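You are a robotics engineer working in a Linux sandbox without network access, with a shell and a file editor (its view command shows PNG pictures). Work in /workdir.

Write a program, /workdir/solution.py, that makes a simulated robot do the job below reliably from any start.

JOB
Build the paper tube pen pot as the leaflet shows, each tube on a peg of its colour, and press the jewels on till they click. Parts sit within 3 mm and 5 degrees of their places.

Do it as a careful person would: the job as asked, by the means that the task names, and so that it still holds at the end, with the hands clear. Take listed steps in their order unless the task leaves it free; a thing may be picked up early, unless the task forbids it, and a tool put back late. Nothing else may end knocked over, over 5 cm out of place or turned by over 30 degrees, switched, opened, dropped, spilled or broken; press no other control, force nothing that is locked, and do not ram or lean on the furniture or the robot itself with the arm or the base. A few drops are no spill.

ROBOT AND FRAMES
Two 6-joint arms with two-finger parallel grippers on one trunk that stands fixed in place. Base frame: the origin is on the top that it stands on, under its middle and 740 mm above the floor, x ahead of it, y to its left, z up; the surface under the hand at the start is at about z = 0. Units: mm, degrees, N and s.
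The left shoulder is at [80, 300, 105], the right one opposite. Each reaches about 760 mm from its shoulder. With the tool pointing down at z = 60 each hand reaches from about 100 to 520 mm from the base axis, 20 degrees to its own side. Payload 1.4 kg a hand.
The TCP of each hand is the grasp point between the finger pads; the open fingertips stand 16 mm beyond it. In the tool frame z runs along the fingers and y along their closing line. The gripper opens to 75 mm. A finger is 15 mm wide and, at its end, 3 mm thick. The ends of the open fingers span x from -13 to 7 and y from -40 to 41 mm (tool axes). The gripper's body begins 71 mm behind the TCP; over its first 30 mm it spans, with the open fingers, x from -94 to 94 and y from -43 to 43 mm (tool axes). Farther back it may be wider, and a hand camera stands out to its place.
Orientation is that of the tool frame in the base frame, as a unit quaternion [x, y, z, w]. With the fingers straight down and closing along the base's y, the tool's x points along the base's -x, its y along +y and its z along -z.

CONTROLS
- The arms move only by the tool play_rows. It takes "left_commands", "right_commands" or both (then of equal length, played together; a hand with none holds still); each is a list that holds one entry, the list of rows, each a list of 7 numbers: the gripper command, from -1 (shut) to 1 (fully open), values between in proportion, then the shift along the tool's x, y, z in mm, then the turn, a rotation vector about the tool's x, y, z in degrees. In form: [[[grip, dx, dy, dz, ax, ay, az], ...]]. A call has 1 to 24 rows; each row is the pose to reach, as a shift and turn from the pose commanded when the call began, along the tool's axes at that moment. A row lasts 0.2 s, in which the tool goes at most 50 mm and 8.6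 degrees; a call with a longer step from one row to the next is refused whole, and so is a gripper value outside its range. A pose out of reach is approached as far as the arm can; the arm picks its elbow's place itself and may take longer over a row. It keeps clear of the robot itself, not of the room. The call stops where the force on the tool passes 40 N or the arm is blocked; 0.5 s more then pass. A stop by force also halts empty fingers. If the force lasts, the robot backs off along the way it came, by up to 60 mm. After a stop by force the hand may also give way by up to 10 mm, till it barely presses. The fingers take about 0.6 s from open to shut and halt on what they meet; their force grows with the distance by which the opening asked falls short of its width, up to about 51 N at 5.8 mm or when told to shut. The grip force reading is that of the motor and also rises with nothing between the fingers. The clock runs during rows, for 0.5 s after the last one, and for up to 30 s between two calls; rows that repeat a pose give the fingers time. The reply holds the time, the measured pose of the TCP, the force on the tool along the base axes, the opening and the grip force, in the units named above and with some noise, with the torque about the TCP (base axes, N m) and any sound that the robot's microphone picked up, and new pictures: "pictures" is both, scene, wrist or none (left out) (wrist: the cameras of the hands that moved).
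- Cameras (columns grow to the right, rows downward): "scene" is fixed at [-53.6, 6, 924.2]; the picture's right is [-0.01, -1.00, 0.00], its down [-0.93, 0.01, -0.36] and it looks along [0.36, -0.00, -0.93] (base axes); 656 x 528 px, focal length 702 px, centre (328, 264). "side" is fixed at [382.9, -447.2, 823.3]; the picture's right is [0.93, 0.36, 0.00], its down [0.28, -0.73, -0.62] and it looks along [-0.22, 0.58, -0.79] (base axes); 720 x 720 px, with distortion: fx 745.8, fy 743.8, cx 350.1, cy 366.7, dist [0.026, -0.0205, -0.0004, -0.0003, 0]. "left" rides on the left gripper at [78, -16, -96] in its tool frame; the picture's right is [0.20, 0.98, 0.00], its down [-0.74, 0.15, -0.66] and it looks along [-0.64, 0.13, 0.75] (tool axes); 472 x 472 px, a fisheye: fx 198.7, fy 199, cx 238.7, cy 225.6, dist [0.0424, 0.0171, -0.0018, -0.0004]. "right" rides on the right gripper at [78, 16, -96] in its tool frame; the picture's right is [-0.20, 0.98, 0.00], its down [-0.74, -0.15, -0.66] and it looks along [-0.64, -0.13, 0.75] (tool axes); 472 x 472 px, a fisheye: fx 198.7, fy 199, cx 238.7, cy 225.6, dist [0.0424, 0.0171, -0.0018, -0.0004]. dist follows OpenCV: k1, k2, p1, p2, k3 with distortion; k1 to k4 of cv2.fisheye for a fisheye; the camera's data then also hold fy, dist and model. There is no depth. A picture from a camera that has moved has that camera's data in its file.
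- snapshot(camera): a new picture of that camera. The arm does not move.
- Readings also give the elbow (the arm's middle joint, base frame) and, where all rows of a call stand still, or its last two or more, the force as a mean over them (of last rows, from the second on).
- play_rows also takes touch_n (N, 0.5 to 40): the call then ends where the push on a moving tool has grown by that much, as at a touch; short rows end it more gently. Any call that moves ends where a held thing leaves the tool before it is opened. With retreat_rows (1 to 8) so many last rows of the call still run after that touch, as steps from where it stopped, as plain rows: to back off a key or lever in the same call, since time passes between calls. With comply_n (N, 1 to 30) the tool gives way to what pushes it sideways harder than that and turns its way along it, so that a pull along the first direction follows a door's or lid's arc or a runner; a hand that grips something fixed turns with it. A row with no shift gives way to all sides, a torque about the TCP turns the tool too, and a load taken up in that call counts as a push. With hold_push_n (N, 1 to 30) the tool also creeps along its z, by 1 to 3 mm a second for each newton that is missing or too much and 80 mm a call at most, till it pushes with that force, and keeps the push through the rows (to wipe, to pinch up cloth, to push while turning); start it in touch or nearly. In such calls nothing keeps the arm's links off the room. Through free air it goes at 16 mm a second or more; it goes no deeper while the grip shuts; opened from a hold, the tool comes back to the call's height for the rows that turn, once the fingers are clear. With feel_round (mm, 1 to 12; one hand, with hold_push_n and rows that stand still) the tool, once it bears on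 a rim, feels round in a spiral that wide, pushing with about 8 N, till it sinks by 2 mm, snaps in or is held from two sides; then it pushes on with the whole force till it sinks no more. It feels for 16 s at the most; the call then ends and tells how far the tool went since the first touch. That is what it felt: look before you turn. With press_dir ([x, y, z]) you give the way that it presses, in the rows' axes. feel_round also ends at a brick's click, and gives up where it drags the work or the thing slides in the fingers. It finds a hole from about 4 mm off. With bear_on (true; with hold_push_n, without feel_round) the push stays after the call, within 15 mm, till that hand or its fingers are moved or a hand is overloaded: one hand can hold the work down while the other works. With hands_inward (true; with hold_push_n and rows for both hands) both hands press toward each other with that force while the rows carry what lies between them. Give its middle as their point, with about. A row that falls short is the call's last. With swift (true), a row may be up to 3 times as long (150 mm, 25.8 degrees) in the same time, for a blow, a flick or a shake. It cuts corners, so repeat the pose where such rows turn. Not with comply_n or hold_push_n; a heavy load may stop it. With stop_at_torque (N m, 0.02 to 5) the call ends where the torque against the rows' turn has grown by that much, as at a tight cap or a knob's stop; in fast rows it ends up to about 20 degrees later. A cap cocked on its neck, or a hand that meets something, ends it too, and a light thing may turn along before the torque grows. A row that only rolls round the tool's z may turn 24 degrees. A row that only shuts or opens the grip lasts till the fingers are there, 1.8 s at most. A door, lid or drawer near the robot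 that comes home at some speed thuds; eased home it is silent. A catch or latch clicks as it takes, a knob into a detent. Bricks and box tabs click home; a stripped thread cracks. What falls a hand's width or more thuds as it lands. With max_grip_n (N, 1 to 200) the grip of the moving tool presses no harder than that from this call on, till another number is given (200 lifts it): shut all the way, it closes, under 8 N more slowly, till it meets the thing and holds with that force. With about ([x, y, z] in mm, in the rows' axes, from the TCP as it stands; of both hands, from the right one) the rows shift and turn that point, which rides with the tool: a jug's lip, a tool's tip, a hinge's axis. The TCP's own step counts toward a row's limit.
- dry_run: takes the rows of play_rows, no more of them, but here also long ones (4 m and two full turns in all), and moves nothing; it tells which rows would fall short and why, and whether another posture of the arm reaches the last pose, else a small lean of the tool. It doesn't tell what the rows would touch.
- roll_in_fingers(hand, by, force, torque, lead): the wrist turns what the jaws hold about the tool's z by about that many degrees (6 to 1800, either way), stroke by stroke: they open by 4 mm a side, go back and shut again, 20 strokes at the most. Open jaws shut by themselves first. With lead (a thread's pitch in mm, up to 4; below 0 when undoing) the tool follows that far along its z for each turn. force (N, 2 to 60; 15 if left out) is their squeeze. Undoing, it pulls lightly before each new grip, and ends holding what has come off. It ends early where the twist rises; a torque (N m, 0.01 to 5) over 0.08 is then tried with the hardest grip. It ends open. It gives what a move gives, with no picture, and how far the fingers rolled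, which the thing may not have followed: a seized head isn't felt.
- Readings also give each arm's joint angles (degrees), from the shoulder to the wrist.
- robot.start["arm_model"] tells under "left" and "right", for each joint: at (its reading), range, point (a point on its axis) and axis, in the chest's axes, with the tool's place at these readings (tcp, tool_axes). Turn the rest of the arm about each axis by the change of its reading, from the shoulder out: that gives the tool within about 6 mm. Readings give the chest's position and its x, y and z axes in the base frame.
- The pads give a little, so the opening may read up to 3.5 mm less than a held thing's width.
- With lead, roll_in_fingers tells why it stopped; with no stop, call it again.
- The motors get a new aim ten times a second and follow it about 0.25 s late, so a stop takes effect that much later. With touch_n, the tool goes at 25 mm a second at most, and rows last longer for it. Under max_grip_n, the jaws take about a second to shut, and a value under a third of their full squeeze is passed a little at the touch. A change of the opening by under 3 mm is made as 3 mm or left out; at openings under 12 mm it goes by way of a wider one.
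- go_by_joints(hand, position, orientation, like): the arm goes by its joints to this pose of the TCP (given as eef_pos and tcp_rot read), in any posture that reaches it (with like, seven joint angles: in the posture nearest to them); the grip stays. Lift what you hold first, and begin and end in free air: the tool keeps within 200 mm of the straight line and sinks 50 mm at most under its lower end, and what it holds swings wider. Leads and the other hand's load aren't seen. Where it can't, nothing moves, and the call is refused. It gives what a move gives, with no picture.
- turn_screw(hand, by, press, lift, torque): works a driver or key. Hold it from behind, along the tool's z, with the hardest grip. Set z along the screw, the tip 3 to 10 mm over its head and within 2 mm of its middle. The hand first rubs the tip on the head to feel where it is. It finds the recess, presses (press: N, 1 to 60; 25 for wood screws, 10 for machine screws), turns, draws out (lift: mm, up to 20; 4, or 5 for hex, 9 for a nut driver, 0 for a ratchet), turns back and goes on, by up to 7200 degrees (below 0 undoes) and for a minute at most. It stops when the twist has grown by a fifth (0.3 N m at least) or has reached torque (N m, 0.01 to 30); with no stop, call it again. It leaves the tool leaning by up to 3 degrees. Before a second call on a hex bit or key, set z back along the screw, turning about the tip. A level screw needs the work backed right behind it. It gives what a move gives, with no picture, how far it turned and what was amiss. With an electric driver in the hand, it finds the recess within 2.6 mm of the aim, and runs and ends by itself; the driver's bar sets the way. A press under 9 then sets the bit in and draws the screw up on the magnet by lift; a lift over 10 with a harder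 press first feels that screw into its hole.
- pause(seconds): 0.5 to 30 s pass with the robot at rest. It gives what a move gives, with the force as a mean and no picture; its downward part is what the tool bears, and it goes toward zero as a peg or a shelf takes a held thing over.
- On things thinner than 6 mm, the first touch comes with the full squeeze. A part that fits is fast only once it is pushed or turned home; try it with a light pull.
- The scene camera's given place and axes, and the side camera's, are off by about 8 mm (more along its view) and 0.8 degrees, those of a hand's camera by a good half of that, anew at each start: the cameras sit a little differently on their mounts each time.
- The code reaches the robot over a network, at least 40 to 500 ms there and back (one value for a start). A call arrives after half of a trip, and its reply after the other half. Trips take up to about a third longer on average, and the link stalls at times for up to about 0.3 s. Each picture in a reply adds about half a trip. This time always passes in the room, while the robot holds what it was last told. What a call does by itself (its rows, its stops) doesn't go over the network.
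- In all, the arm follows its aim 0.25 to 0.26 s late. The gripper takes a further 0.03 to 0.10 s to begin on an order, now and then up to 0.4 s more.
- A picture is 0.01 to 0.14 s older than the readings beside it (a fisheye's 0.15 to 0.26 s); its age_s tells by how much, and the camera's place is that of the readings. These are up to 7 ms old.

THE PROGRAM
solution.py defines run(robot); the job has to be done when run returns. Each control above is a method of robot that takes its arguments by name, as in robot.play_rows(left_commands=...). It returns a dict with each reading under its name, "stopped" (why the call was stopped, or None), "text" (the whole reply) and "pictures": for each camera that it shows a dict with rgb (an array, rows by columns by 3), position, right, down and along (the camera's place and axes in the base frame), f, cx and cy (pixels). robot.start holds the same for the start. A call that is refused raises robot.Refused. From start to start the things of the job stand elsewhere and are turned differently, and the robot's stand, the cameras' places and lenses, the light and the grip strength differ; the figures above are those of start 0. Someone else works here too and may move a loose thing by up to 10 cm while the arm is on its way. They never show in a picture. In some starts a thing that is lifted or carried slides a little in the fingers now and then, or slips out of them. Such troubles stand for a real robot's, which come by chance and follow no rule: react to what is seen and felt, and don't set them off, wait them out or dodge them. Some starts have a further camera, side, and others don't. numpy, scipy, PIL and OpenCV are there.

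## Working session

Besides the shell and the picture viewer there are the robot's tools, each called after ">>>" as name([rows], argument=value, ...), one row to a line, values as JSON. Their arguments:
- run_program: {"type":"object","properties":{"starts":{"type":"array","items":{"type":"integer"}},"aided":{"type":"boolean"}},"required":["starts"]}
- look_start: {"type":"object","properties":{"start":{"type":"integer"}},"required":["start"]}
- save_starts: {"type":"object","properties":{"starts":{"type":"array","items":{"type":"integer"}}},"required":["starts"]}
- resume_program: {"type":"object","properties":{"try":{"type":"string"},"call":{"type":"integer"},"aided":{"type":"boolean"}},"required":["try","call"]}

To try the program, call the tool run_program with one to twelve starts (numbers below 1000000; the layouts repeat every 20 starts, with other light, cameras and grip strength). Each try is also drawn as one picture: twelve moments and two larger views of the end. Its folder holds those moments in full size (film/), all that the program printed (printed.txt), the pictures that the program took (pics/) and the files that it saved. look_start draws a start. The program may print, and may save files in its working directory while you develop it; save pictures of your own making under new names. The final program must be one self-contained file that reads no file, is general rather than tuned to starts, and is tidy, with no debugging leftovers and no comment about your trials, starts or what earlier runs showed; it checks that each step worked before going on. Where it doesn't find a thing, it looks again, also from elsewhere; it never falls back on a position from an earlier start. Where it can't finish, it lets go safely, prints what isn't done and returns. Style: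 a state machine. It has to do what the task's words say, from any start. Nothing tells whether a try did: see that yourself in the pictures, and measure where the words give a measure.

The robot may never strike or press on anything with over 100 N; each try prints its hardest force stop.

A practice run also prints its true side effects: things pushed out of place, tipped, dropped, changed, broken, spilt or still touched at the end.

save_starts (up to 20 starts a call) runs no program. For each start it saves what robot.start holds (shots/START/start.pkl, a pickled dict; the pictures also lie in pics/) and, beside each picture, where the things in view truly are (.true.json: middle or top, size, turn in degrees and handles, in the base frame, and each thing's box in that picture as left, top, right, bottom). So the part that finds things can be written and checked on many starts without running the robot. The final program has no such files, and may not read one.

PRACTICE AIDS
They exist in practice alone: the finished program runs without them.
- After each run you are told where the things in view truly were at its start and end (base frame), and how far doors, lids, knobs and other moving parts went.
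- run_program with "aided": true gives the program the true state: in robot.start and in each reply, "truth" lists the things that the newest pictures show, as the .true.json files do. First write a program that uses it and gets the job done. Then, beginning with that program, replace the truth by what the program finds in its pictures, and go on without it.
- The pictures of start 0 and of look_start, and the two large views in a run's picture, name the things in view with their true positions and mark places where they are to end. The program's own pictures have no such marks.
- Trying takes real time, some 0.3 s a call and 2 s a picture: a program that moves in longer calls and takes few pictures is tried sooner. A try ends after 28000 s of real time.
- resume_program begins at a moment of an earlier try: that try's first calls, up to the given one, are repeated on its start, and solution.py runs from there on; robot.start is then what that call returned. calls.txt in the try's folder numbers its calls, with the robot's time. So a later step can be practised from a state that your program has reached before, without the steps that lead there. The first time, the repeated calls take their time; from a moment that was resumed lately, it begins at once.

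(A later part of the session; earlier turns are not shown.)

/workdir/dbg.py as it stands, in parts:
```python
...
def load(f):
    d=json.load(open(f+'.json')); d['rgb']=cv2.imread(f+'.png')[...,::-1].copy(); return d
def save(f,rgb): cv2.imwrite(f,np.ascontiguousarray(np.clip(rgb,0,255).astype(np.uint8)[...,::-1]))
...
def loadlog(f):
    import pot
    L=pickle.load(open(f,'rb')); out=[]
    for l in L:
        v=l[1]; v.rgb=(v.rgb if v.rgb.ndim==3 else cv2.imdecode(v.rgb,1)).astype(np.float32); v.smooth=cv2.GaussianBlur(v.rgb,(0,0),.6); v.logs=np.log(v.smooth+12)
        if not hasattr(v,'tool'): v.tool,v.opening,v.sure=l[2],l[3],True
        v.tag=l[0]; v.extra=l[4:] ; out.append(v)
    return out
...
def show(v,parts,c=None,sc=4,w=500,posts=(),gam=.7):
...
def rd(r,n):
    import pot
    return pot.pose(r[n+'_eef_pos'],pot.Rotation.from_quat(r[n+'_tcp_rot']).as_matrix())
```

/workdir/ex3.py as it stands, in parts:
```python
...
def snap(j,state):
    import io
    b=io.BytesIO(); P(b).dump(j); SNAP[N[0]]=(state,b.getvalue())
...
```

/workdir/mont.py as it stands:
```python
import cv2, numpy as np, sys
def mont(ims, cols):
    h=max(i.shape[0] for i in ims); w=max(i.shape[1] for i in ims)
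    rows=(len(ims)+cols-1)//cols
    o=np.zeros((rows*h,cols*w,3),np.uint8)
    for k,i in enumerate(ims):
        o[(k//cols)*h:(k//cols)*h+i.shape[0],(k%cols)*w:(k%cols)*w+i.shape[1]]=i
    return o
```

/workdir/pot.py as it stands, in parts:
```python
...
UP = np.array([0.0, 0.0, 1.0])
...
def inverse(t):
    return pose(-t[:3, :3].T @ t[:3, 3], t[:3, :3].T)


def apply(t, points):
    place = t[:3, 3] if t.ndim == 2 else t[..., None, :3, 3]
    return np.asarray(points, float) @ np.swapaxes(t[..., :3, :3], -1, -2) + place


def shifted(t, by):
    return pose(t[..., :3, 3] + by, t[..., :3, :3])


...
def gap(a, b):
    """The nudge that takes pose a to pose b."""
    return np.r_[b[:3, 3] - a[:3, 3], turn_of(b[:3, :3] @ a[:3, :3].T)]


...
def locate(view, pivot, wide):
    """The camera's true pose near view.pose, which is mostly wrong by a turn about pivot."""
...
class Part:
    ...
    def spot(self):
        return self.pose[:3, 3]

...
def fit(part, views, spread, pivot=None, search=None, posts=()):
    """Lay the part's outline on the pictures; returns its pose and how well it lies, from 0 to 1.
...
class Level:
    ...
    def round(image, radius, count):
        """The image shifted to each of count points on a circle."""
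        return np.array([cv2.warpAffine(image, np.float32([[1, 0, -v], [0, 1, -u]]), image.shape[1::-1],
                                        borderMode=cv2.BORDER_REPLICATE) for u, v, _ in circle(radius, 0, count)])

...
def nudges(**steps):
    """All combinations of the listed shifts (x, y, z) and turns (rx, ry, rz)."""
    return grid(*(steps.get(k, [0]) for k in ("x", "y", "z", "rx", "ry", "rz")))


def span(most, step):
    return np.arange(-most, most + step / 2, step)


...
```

View /workdir/v/a.png

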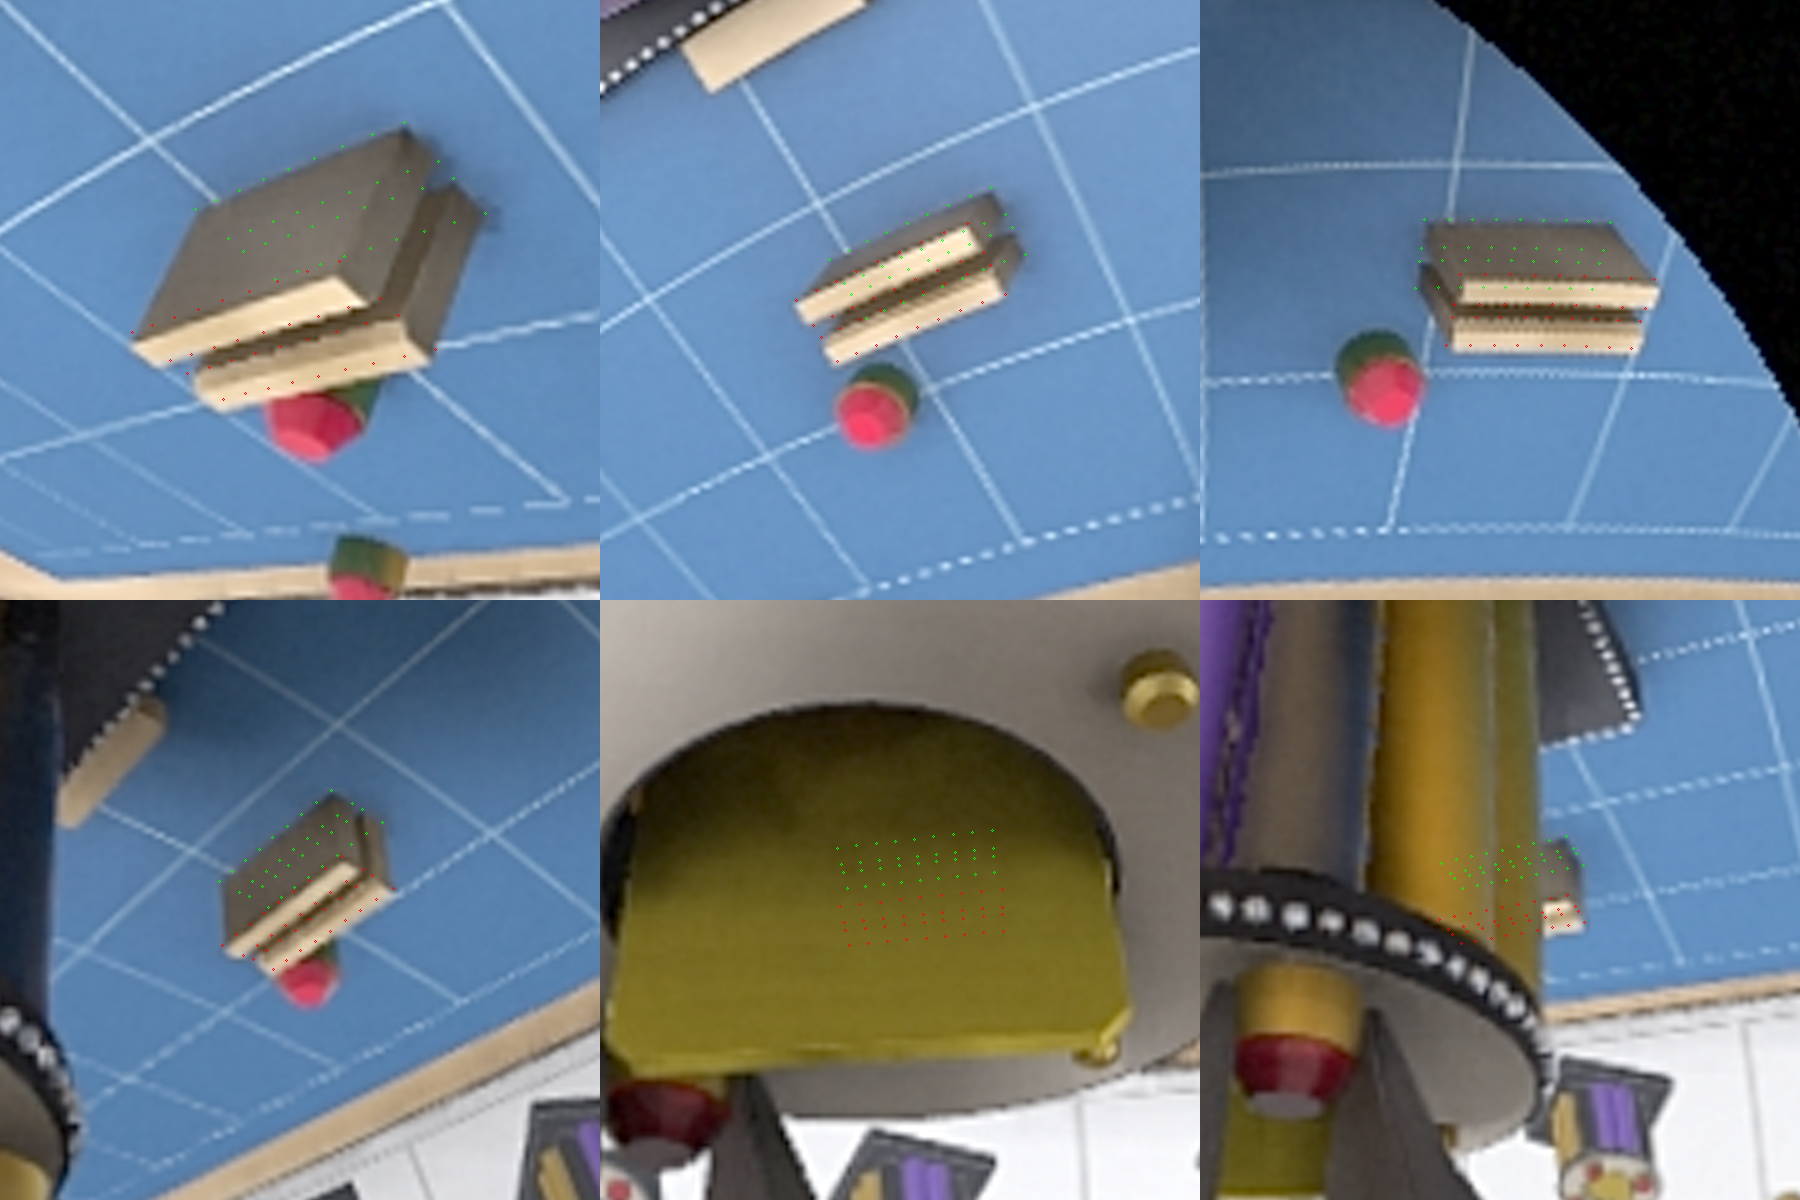

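```bash
cd /workdir && cat > t12.py <<'E'
from dbg import *
from pot import *
import glob
ims=[]
for s in (42,43,41,0):
    L=loadlog(f'runs/012_start{s}/log.pkl')
    sc=[v for v in L if v.tag=='scene'][0]
    rgb=cv2.imread(sorted(glob.glob(f'runs/012_start{s}/film/*.png'))[-1])[...,::-1]
    sc.rgb=rgb.astype(np.float32); sc.smooth=cv2.GaussianBlur(sc.rgb,(0,0),.6); sc.logs=np.log(sc.smooth+12)
    v=L[-1]; base,parts,fx=v.extra[0]; p=parts[v.extra[1]]
    M=pickle.load(open(f'runs/012_start{s}/moves.pkl','rb'))
    import io,ex3
    sn=pickle.load(open(f'runs/012_start{s}/snap.pkl','rb')); j=ex3.U(io.BytesIO(sn[max(sn)][1])).load(); arm=j.arms[0]
    tool=v.tool@inverse(v.read)@rd(M[-1][4],'left')
    p.pose=tool@v.extra[2]; print(rgb.shape,apply(arm.mat@p.pose,[0,0,60]),apply(p.pose,[0,0,60]),base.spot)
    for i in range(len(L)-16,len(L)):
        w=L[i]
        if w.extra[2] is not None and s==42: print('   ',w.tag,gap(L[-1].extra[2],w.extra[2]))
    ims.append(show(sc,[p],sc=6,w=800))
save('v/a.png',np.vstack([np.hstack(ims[:2]),np.hstack(ims[2:])]))
E
python3 t12.py
```

```text
(400, 640, 3) [234.5  49.8 169.2] [ -2.   -0.6 169.2] [-1.5  0.2  8. ]
    lay_on [-52.2 -38.3 -83.   29.6  -8.1  55. ]
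    lay_on [-52.2 -38.4 -83.1  29.6  -8.1  55. ]
    lay_on [-52.2 -38.4 -83.1  29.6  -8.2  55. ]
    lay_on [-52.2 -38.4 -83.1  29.6  -8.2  55. ]
    check [-52.1 -38.4 -83.1  29.7  -8.1  55. ]
    grasp [-0.4 -0.6  0.8  0.3 -0.5 -0.2]
    carry [-0.9 -0.1  0.8 -0.  -0.6 -0.2]
    slide_in [-0.6  0.1  0.4 -0.1 -0.4 -0. ]
    slide_in [0. 0. 0. 0. 0. 0.]
(400, 640, 3) [281.2 128.8 168.5] [ -2.3  -2.4 168.5] [-1.9 -0.   8. ]
(400, 640, 3) [291.7  49.4  94.2] [-1.8  0.4 94.2] [-1.8  0.   8. ]
(400, 640, 3) [241.4  48.2  92. ] [-2.3 -0.1 92. ] [-1.8  0.1  8. ]
```

View /workdir/v/a.png

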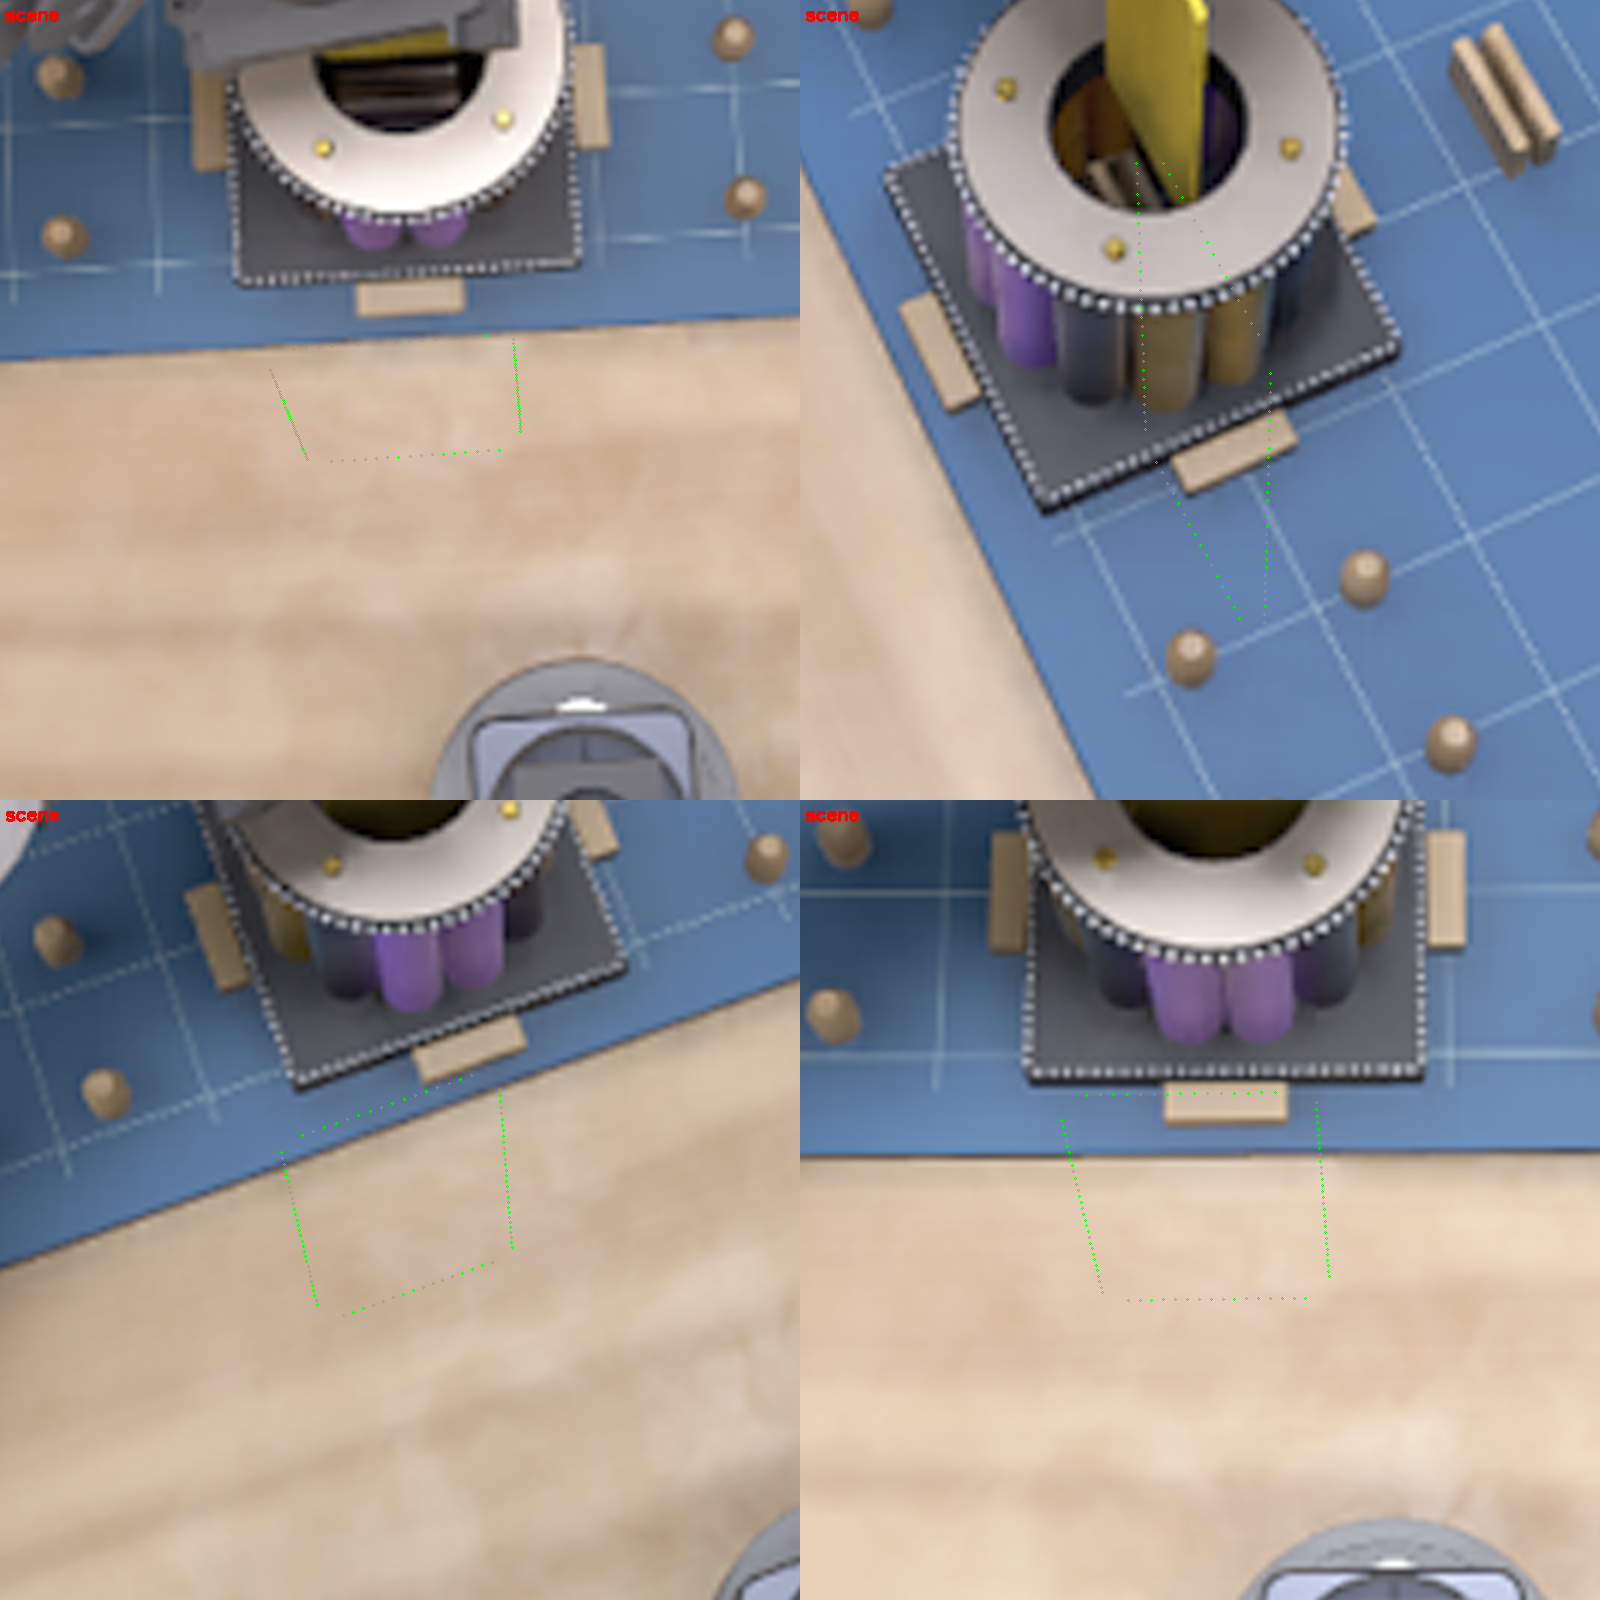

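```bash
cd /workdir && cat > t12.py <<'E'
from dbg import *
from pot import *
np.set_printoptions(precision=1)
for s in (41,42,0):
    L=loadlog(f'runs/012_start{s}/log.pkl')
    i0=[i for i,v in enumerate(L) if v.tag=='check'][-1]
    for i in range(i0,len(L)):
        v=L[i]; base,parts,fx=v.extra[0]; rim=[q for q in parts if q.name=='rim'][0]; card=[q for q in parts if q.name=='divider'][0]
        if v.tag=='check': rim.pose=shifted(base.pose,96*UP)
        f=locate(v,v.tool[:3,3],False)
        P,q=fit(rim,[v],np.array([3,3,3,0,0,0]),search=nudges(x=span(4,1),y=span(4,1)))
        P2,q2=fit(rim,[v],np.array([3,3,0,0,0,0]),search=nudges(x=span(4,1),y=span(4,1)))
        if v.tag in('carry','slide_in') : card.pose=v.tool@v.extra[2]
        C,q3=fit(card,[v],np.array([3,3,3,3,3,3]))
        print(s,i,v.tag,'rim',P[:3,3]-base.spot-96*UP,round(q,2),P2[:2,3]-base.spot[:2],'grid',f and gap(v.pose,f[0])[:3],f and np.sqrt(np.diag(f[1]))[:3],'card',card.spot,gap(card.pose,C),round(q3,2))
E
python3 t12.py
```

```text
41 204 check rim [ 1.2 -0.4  0.1] 0.98 [ 1.4 -0.3] grid [-0. -0. -0.] [0.1 0.2 0.1] card [120.4   0.2   8. ] [ 0.5  0.2  0.3  0.4 -0.1  0.1] 0.45
41 205 approach rim [ 0.7  0.  -0.9] 0.88 [1.9 1.7] grid [-0.  0. -0.] [0.2 0.1 0.2] card [120.4   0.2   8. ] [-0.3  0.9 -1.2 -0.3  0.   0.5] 0.99
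41 206 approach rim [ 0.8  0.  -0.7] 0.9 [2.7 1.8] grid [0. 0. 0.] [0.2 0.1 0.2] card [120.    1.5   8. ] [ 0.1 -0.3 -0.5 -0.3 -0.1 -0. ] 0.99
41 207 grasp rim [ 0.6 -0.  -0.6] 0.88 [3.3 3.5] grid [-0. -0. -0.] [0.1 0.1 0.1] card [119.9   2.8   8. ] [ 0.4 -1.8 -0.4  0.1 -0.2 -0.1] 0.98
41 208 grasp rim [ 0.6 -0.1 -0.6] 0.85 [3.1 3.1] grid [-0. -0.  0.] [0.1 0.1 0.1] card [119.9   2.8   8. ] [ 0.3 -1.3 -0.3 -0.4 -0.2  0. ] 0.99
41 209 grasp rim [ 0.6 -0.3 -0.7] 0.86 [3.2 2.9] grid [ 0.  0. -0.] [0.1 0.1 0.1] card [119.9   2.8   8. ] [ 0.5 -0.4  0.3  0.2 -0.1  0.1] 0.98
41 210 grasp rim [ 0.7  0.  -1. ] 0.89 [1.8 1.8] grid [-0.  0. -0.] [0.2 0.1 0.2] card [120.2   2.4   8. ] [ 0.1 -0.4 -0.2 -1.3  0.6  0.5] 0.77
41 211 carry rim [ 1.   0.4 -1.2] 0.95 [1.2 1.7] grid [-0.   0.1 -0.2] [0.4 0.4 0.6] card [ -3.4  -0.8 131.7] [ 0.1 -0.1  0.1 -0.  -0.1 -0.3] 0.98
41 212 slide_in rim [ 1.   0.6 -1.3] 0.94 [1.1 1.9] grid [-0.2  0.  -0.2] [0.4 0.4 0.6] card [ -2.6   0.1 124.5] [-0.   0.   0.2  0.4  0.  -0.1] 0.98
41 213 slide_in rim [ 1.   0.5 -1.3] 0.95 [1.1 1.8] grid [-0.1  0.  -0.1] [0.4 0.4 0.6] card [ -0.8  -0.2 123.8] [ 0.1 -0.2  0.3  0.6 -0.  -0.1] 0.99
41 214 slide_in rim [ 1.   0.5 -1. ] 0.94 [1.1 1.7] grid [-0. -0. -0.] [0.4 0.4 0.6] card [ -0.4   0.  124.4] [ 0.  -0.2  0.2  0.6  0.1 -0. ] 1.0
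41 215 slide_in rim [ 1.   0.6 -1.3] 0.95 [1.2 1.9] grid [-0.1  0.  -0.1] [0.4 0.4 0.6] card [ -1.4   0.1 124.8] [ 0.  -0.2 -0.   0.1  0.  -0.1] 0.99
41 216 slide_in rim [ 0.2 -0.2 -0.4] 0.84 [-0.1  0.7] grid [0.1 0.1 0.1] [0.3 0.3 0.5] card [-2.2  0.5 59.6] [ 0.4 -0.   0.3  0.2 -0.2 -0. ] 0.57
41 217 slide_in rim [ 0.1 -1.  -0.1] 0.84 [-0.2 -0.3] grid [0.  0.  0.1] [0.2 0.3 0.5] card [-2.1 -0.2 58.1] [ 0.2 -0.1  0.2  0.2 -0.2 -0.2] 0.53
41 218 slide_in rim [-0.3 -0.4  0. ] 0.86 [-0.5  0.4] grid [0.  0.1 0. ] [0.2 0.3 0.3] card [-1.8  0.1 34.2] [ 0.2  0.  -0.2 -0.3 -0.1 -0.2] 0.48
42 203 check rim [-0.1 -1.  -0.4] 0.97 [-0.3 -0.7] grid [ 0. -0.  0.] [0.1 0.1 0.1] card [120.3   0.2   8. ] [-0.4 -1.4 -1.6 -0.7  0.1  0.5] 0.69
42 204 approach rim [-0.7 -0.4 -1.4] 0.92 [0.9 0.9] grid [-0. -0.  0.] [0.2 0.1 0.2] card [120.3   0.2   8. ] [-0.1  0.9 -1.4 -0.3 -0.1  0.3] 0.97
42 205 approach rim [-0.2 -0.2 -0.7] 0.85 [1.  0.7] grid [ 0. -0.  0.] [0.2 0.1 0.1] card [119.9   2.7   8. ] [ 0.3 -0.5 -0.6 -0.1 -0.1  0.1] 0.98
42 206 approach rim [-0.9 -0.9 -1.1] 0.89 [0.3 0.5] grid [ 0. -0.  0.] [0.2 0.1 0.1] card [119.8   3.6   8. ] [ 0.4 -0.8 -0.5  0.2 -0.1 -0.1] 0.96
42 207 grasp rim [-0.8 -0.8 -0.6] 0.85 [0.  0.5] grid [0. 0. 0.] [0.1 0.1 0.1] card [119.7   4.    8. ] [ 0.4 -1.5  0.8 -0.6 -0.2  0. ] 0.97
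42 208 grasp rim [-0.9 -0.9 -0.6] 0.85 [0.  0.4] grid [0. 0. 0.] [0.1 0.1 0.1] card [119.7   4.    8. ] [ 0.4 -1.6  0.7 -0.6 -0.2 -0. ] 0.97
42 209 grasp rim [-0.7 -0.7 -0.5] 0.85 [0.  0.7] grid [-0. -0.  0.] [0.1 0.1 0.1] card [119.7   4.    8. ] [ 0.4 -1.4  0.4 -0.3 -0.1  0. ] 0.96
42 210 grasp rim [-0.8 -0.7 -0.6] 0.85 [0.1 0.5] grid [-0. -0.  0.] [0.1 0.1 0.1] card [119.7   4.    8. ] [ 0.4 -1.1  0.7  0.  -0.2  0.9] 0.96
42 211 grasp rim [-0.7 -0.6 -1.4] 0.93 [0.3 0.8] grid [ 0.  0. -0.] [0.2 0.1 0.2] card [119.9   2.8   8. ] [ 0.6 -0.3  0.1 -0.3 -0.1  0.3] 0.84
42 212 carry rim [-0.8 -0.4 -1.4] 0.94 [-0.6  0.5] grid [-0.1  0.1 -0.1] [0.4 0.3 0.3] card [ -2.3  -1.7 132.7] [ 0.3  0.1  0.1  0.9 -0.2 -0.3] 0.97
42 213 slide_in rim [-0.8 -0.6 -1.3] 0.94 [-0.7  0.2] grid [-0.1 -0.  -0. ] [0.3 0.2 0.3] card [ -3.6   0.3 124.3] [-0.1  0.7 -0.2  1.   0.1 -0.1] 0.99
42 214 slide_in rim [-1.  -0.6 -1.3] 0.94 [-0.8  0.2] grid [-0.1 -0.  -0.1] [0.4 0.2 0.4] card [ -1.    0.2 125.2] [ 0.2 -0.3 -0.1  0.6 -0.1 -0. ] 0.99
0 214 check rim [ 0.4 -0.9 -0.5] 0.99 [ 0.2 -0.6] grid [-0.  0. -0.] [0.2 0.2 0.2] card [120.3   0.1   8. ] [-0.   0.  -1.9 -0.1 -0.   0.8] 0.85
0 215 approach rim [ 0.  -1.1 -1.3] 0.9 [ 0.7 -0.1] grid [-0.  0. -0.] [0.2 0.1 0.2] card [120.3   0.1   8. ] [ 0.1 -0.1 -1.1 -0.7 -0.3  0.3] 0.99
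0 216 approach rim [ 0.  -1.1 -1.1] 0.88 [ 0.7 -0.1] grid [-0.  0. -0.] [0.2 0.1 0.1] card [119.8   2.    8. ] [ 0.7 -1.8 -0.4 -0.4 -0.4 -0.2] 0.98
0 217 grasp rim [-0.  -0.9 -0.7] 0.94 [ 0.6 -0.2] grid [-0. -0.  0.] [0.1 0.1 0.1] card [119.7   2.8   8. ] [ 0.7 -1.8  0.1 -0.4 -0.3 -0.1] 0.97
0 218 grasp rim [-0.  -0.9 -0.7] 0.94 [ 0.6 -0.1] grid [ 0. -0.  0.] [0.1 0.1 0.1] card [119.7   2.8   8. ] [ 0.6 -1.9 -0.1  0.  -0.3 -0.3] 0.98
0 219 grasp rim [-0.1 -1.  -0.7] 0.94 [ 0.5 -0.3] grid [-0.  0. -0.] [0.1 0.1 0.1] card [119.7   2.8   8. ] [ 0.9 -2.3  1.2 -0.8 -0.5  0.8] 0.96
0 220 grasp rim [-0.  -0.9 -1.3] 0.89 [ 0.7 -0. ] grid [-0.  0. -0.] [0.2 0.1 0.2] card [119.8   2.2   8. ] [ 0.8 -0.6  0.3 -0.3 -0.   0.4] 0.72
0 221 carry rim [-0.1 -1.1 -1.2] 0.94 [-0.1 -0.6] grid [-0.1  0.  -0.1] [0.3 0.4 0.5] card [ -1.6   0.  132.8] [ 0.1 -0.3  0.   0.  -0.1 -0.2] 0.97
0 222 slide_in rim [-0.3 -0.9 -1.4] 0.93 [-0.4 -0.2] grid [-0.1  0.  -0.1] [0.3 0.3 0.4] card [ -3.6   1.8 124.2] [ 0.2 -0.7  0.1 -0.3 -0.1 -0.1] 0.97
0 223 slide_in rim [-0.1 -0.9 -1.1] 0.93 [-0.1 -0.4] grid [-0.1 -0.1 -0. ] [0.3 0.3 0.4] card [ -3.3  -0.7 125.1] [ 0.  -0.3 -0.   0.1  0.  -0.1] 0.99
0 224 slide_in rim [-0.2 -0.8 -1.3] 0.94 [-0.2 -0.2] grid [-0.1  0.  -0.1] [0.3 0.3 0.4] card [ -2.4  -0.5 124.9] [ 0.1 -0.3 -0.1  0.1 -0.  -0.1] 0.98
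0 225 slide_in rim [ 0.  -0.6 -0.8] 0.92 [ 0.  -0.2] grid [-0. -0. -0.] [0.2 0.2 0.2] card [-0.9  1.2 57.6] [-0.1 -0.4  0.1  0.2  0.1 -0.4] 0.54
0 226 slide_in rim [ 0.1 -0.4 -0.5] 0.91 [ 0.1 -0.1] grid [-0. -0. -0.] [0.2 0.2 0.2] card [-0.8  0.8 58.1] [-0.6  0.1 -0.4  0.1  0.4 -0.1] 0.56
0 227 slide_in rim [-0.1 -0.6 -0.8] 0.92 [-0.1 -0.1] grid [-0. -0. -0.] [0.2 0.2 0.2] card [-2.3 -0.1 57.8] [ 0.7  0.6  0.2  0.2 -0.4  0.1] 0.57
0 228 slide_in rim [-0.3 -0.6 -0. ] 0.92 [-0.2 -0.8] grid [-0. -0. -0.] [0.2 0.1 0.2] card [-2.1 -0.3 32. ] [ 1.5  0.3 -0.   0.3 -0.8 -0.7] 0.39
```

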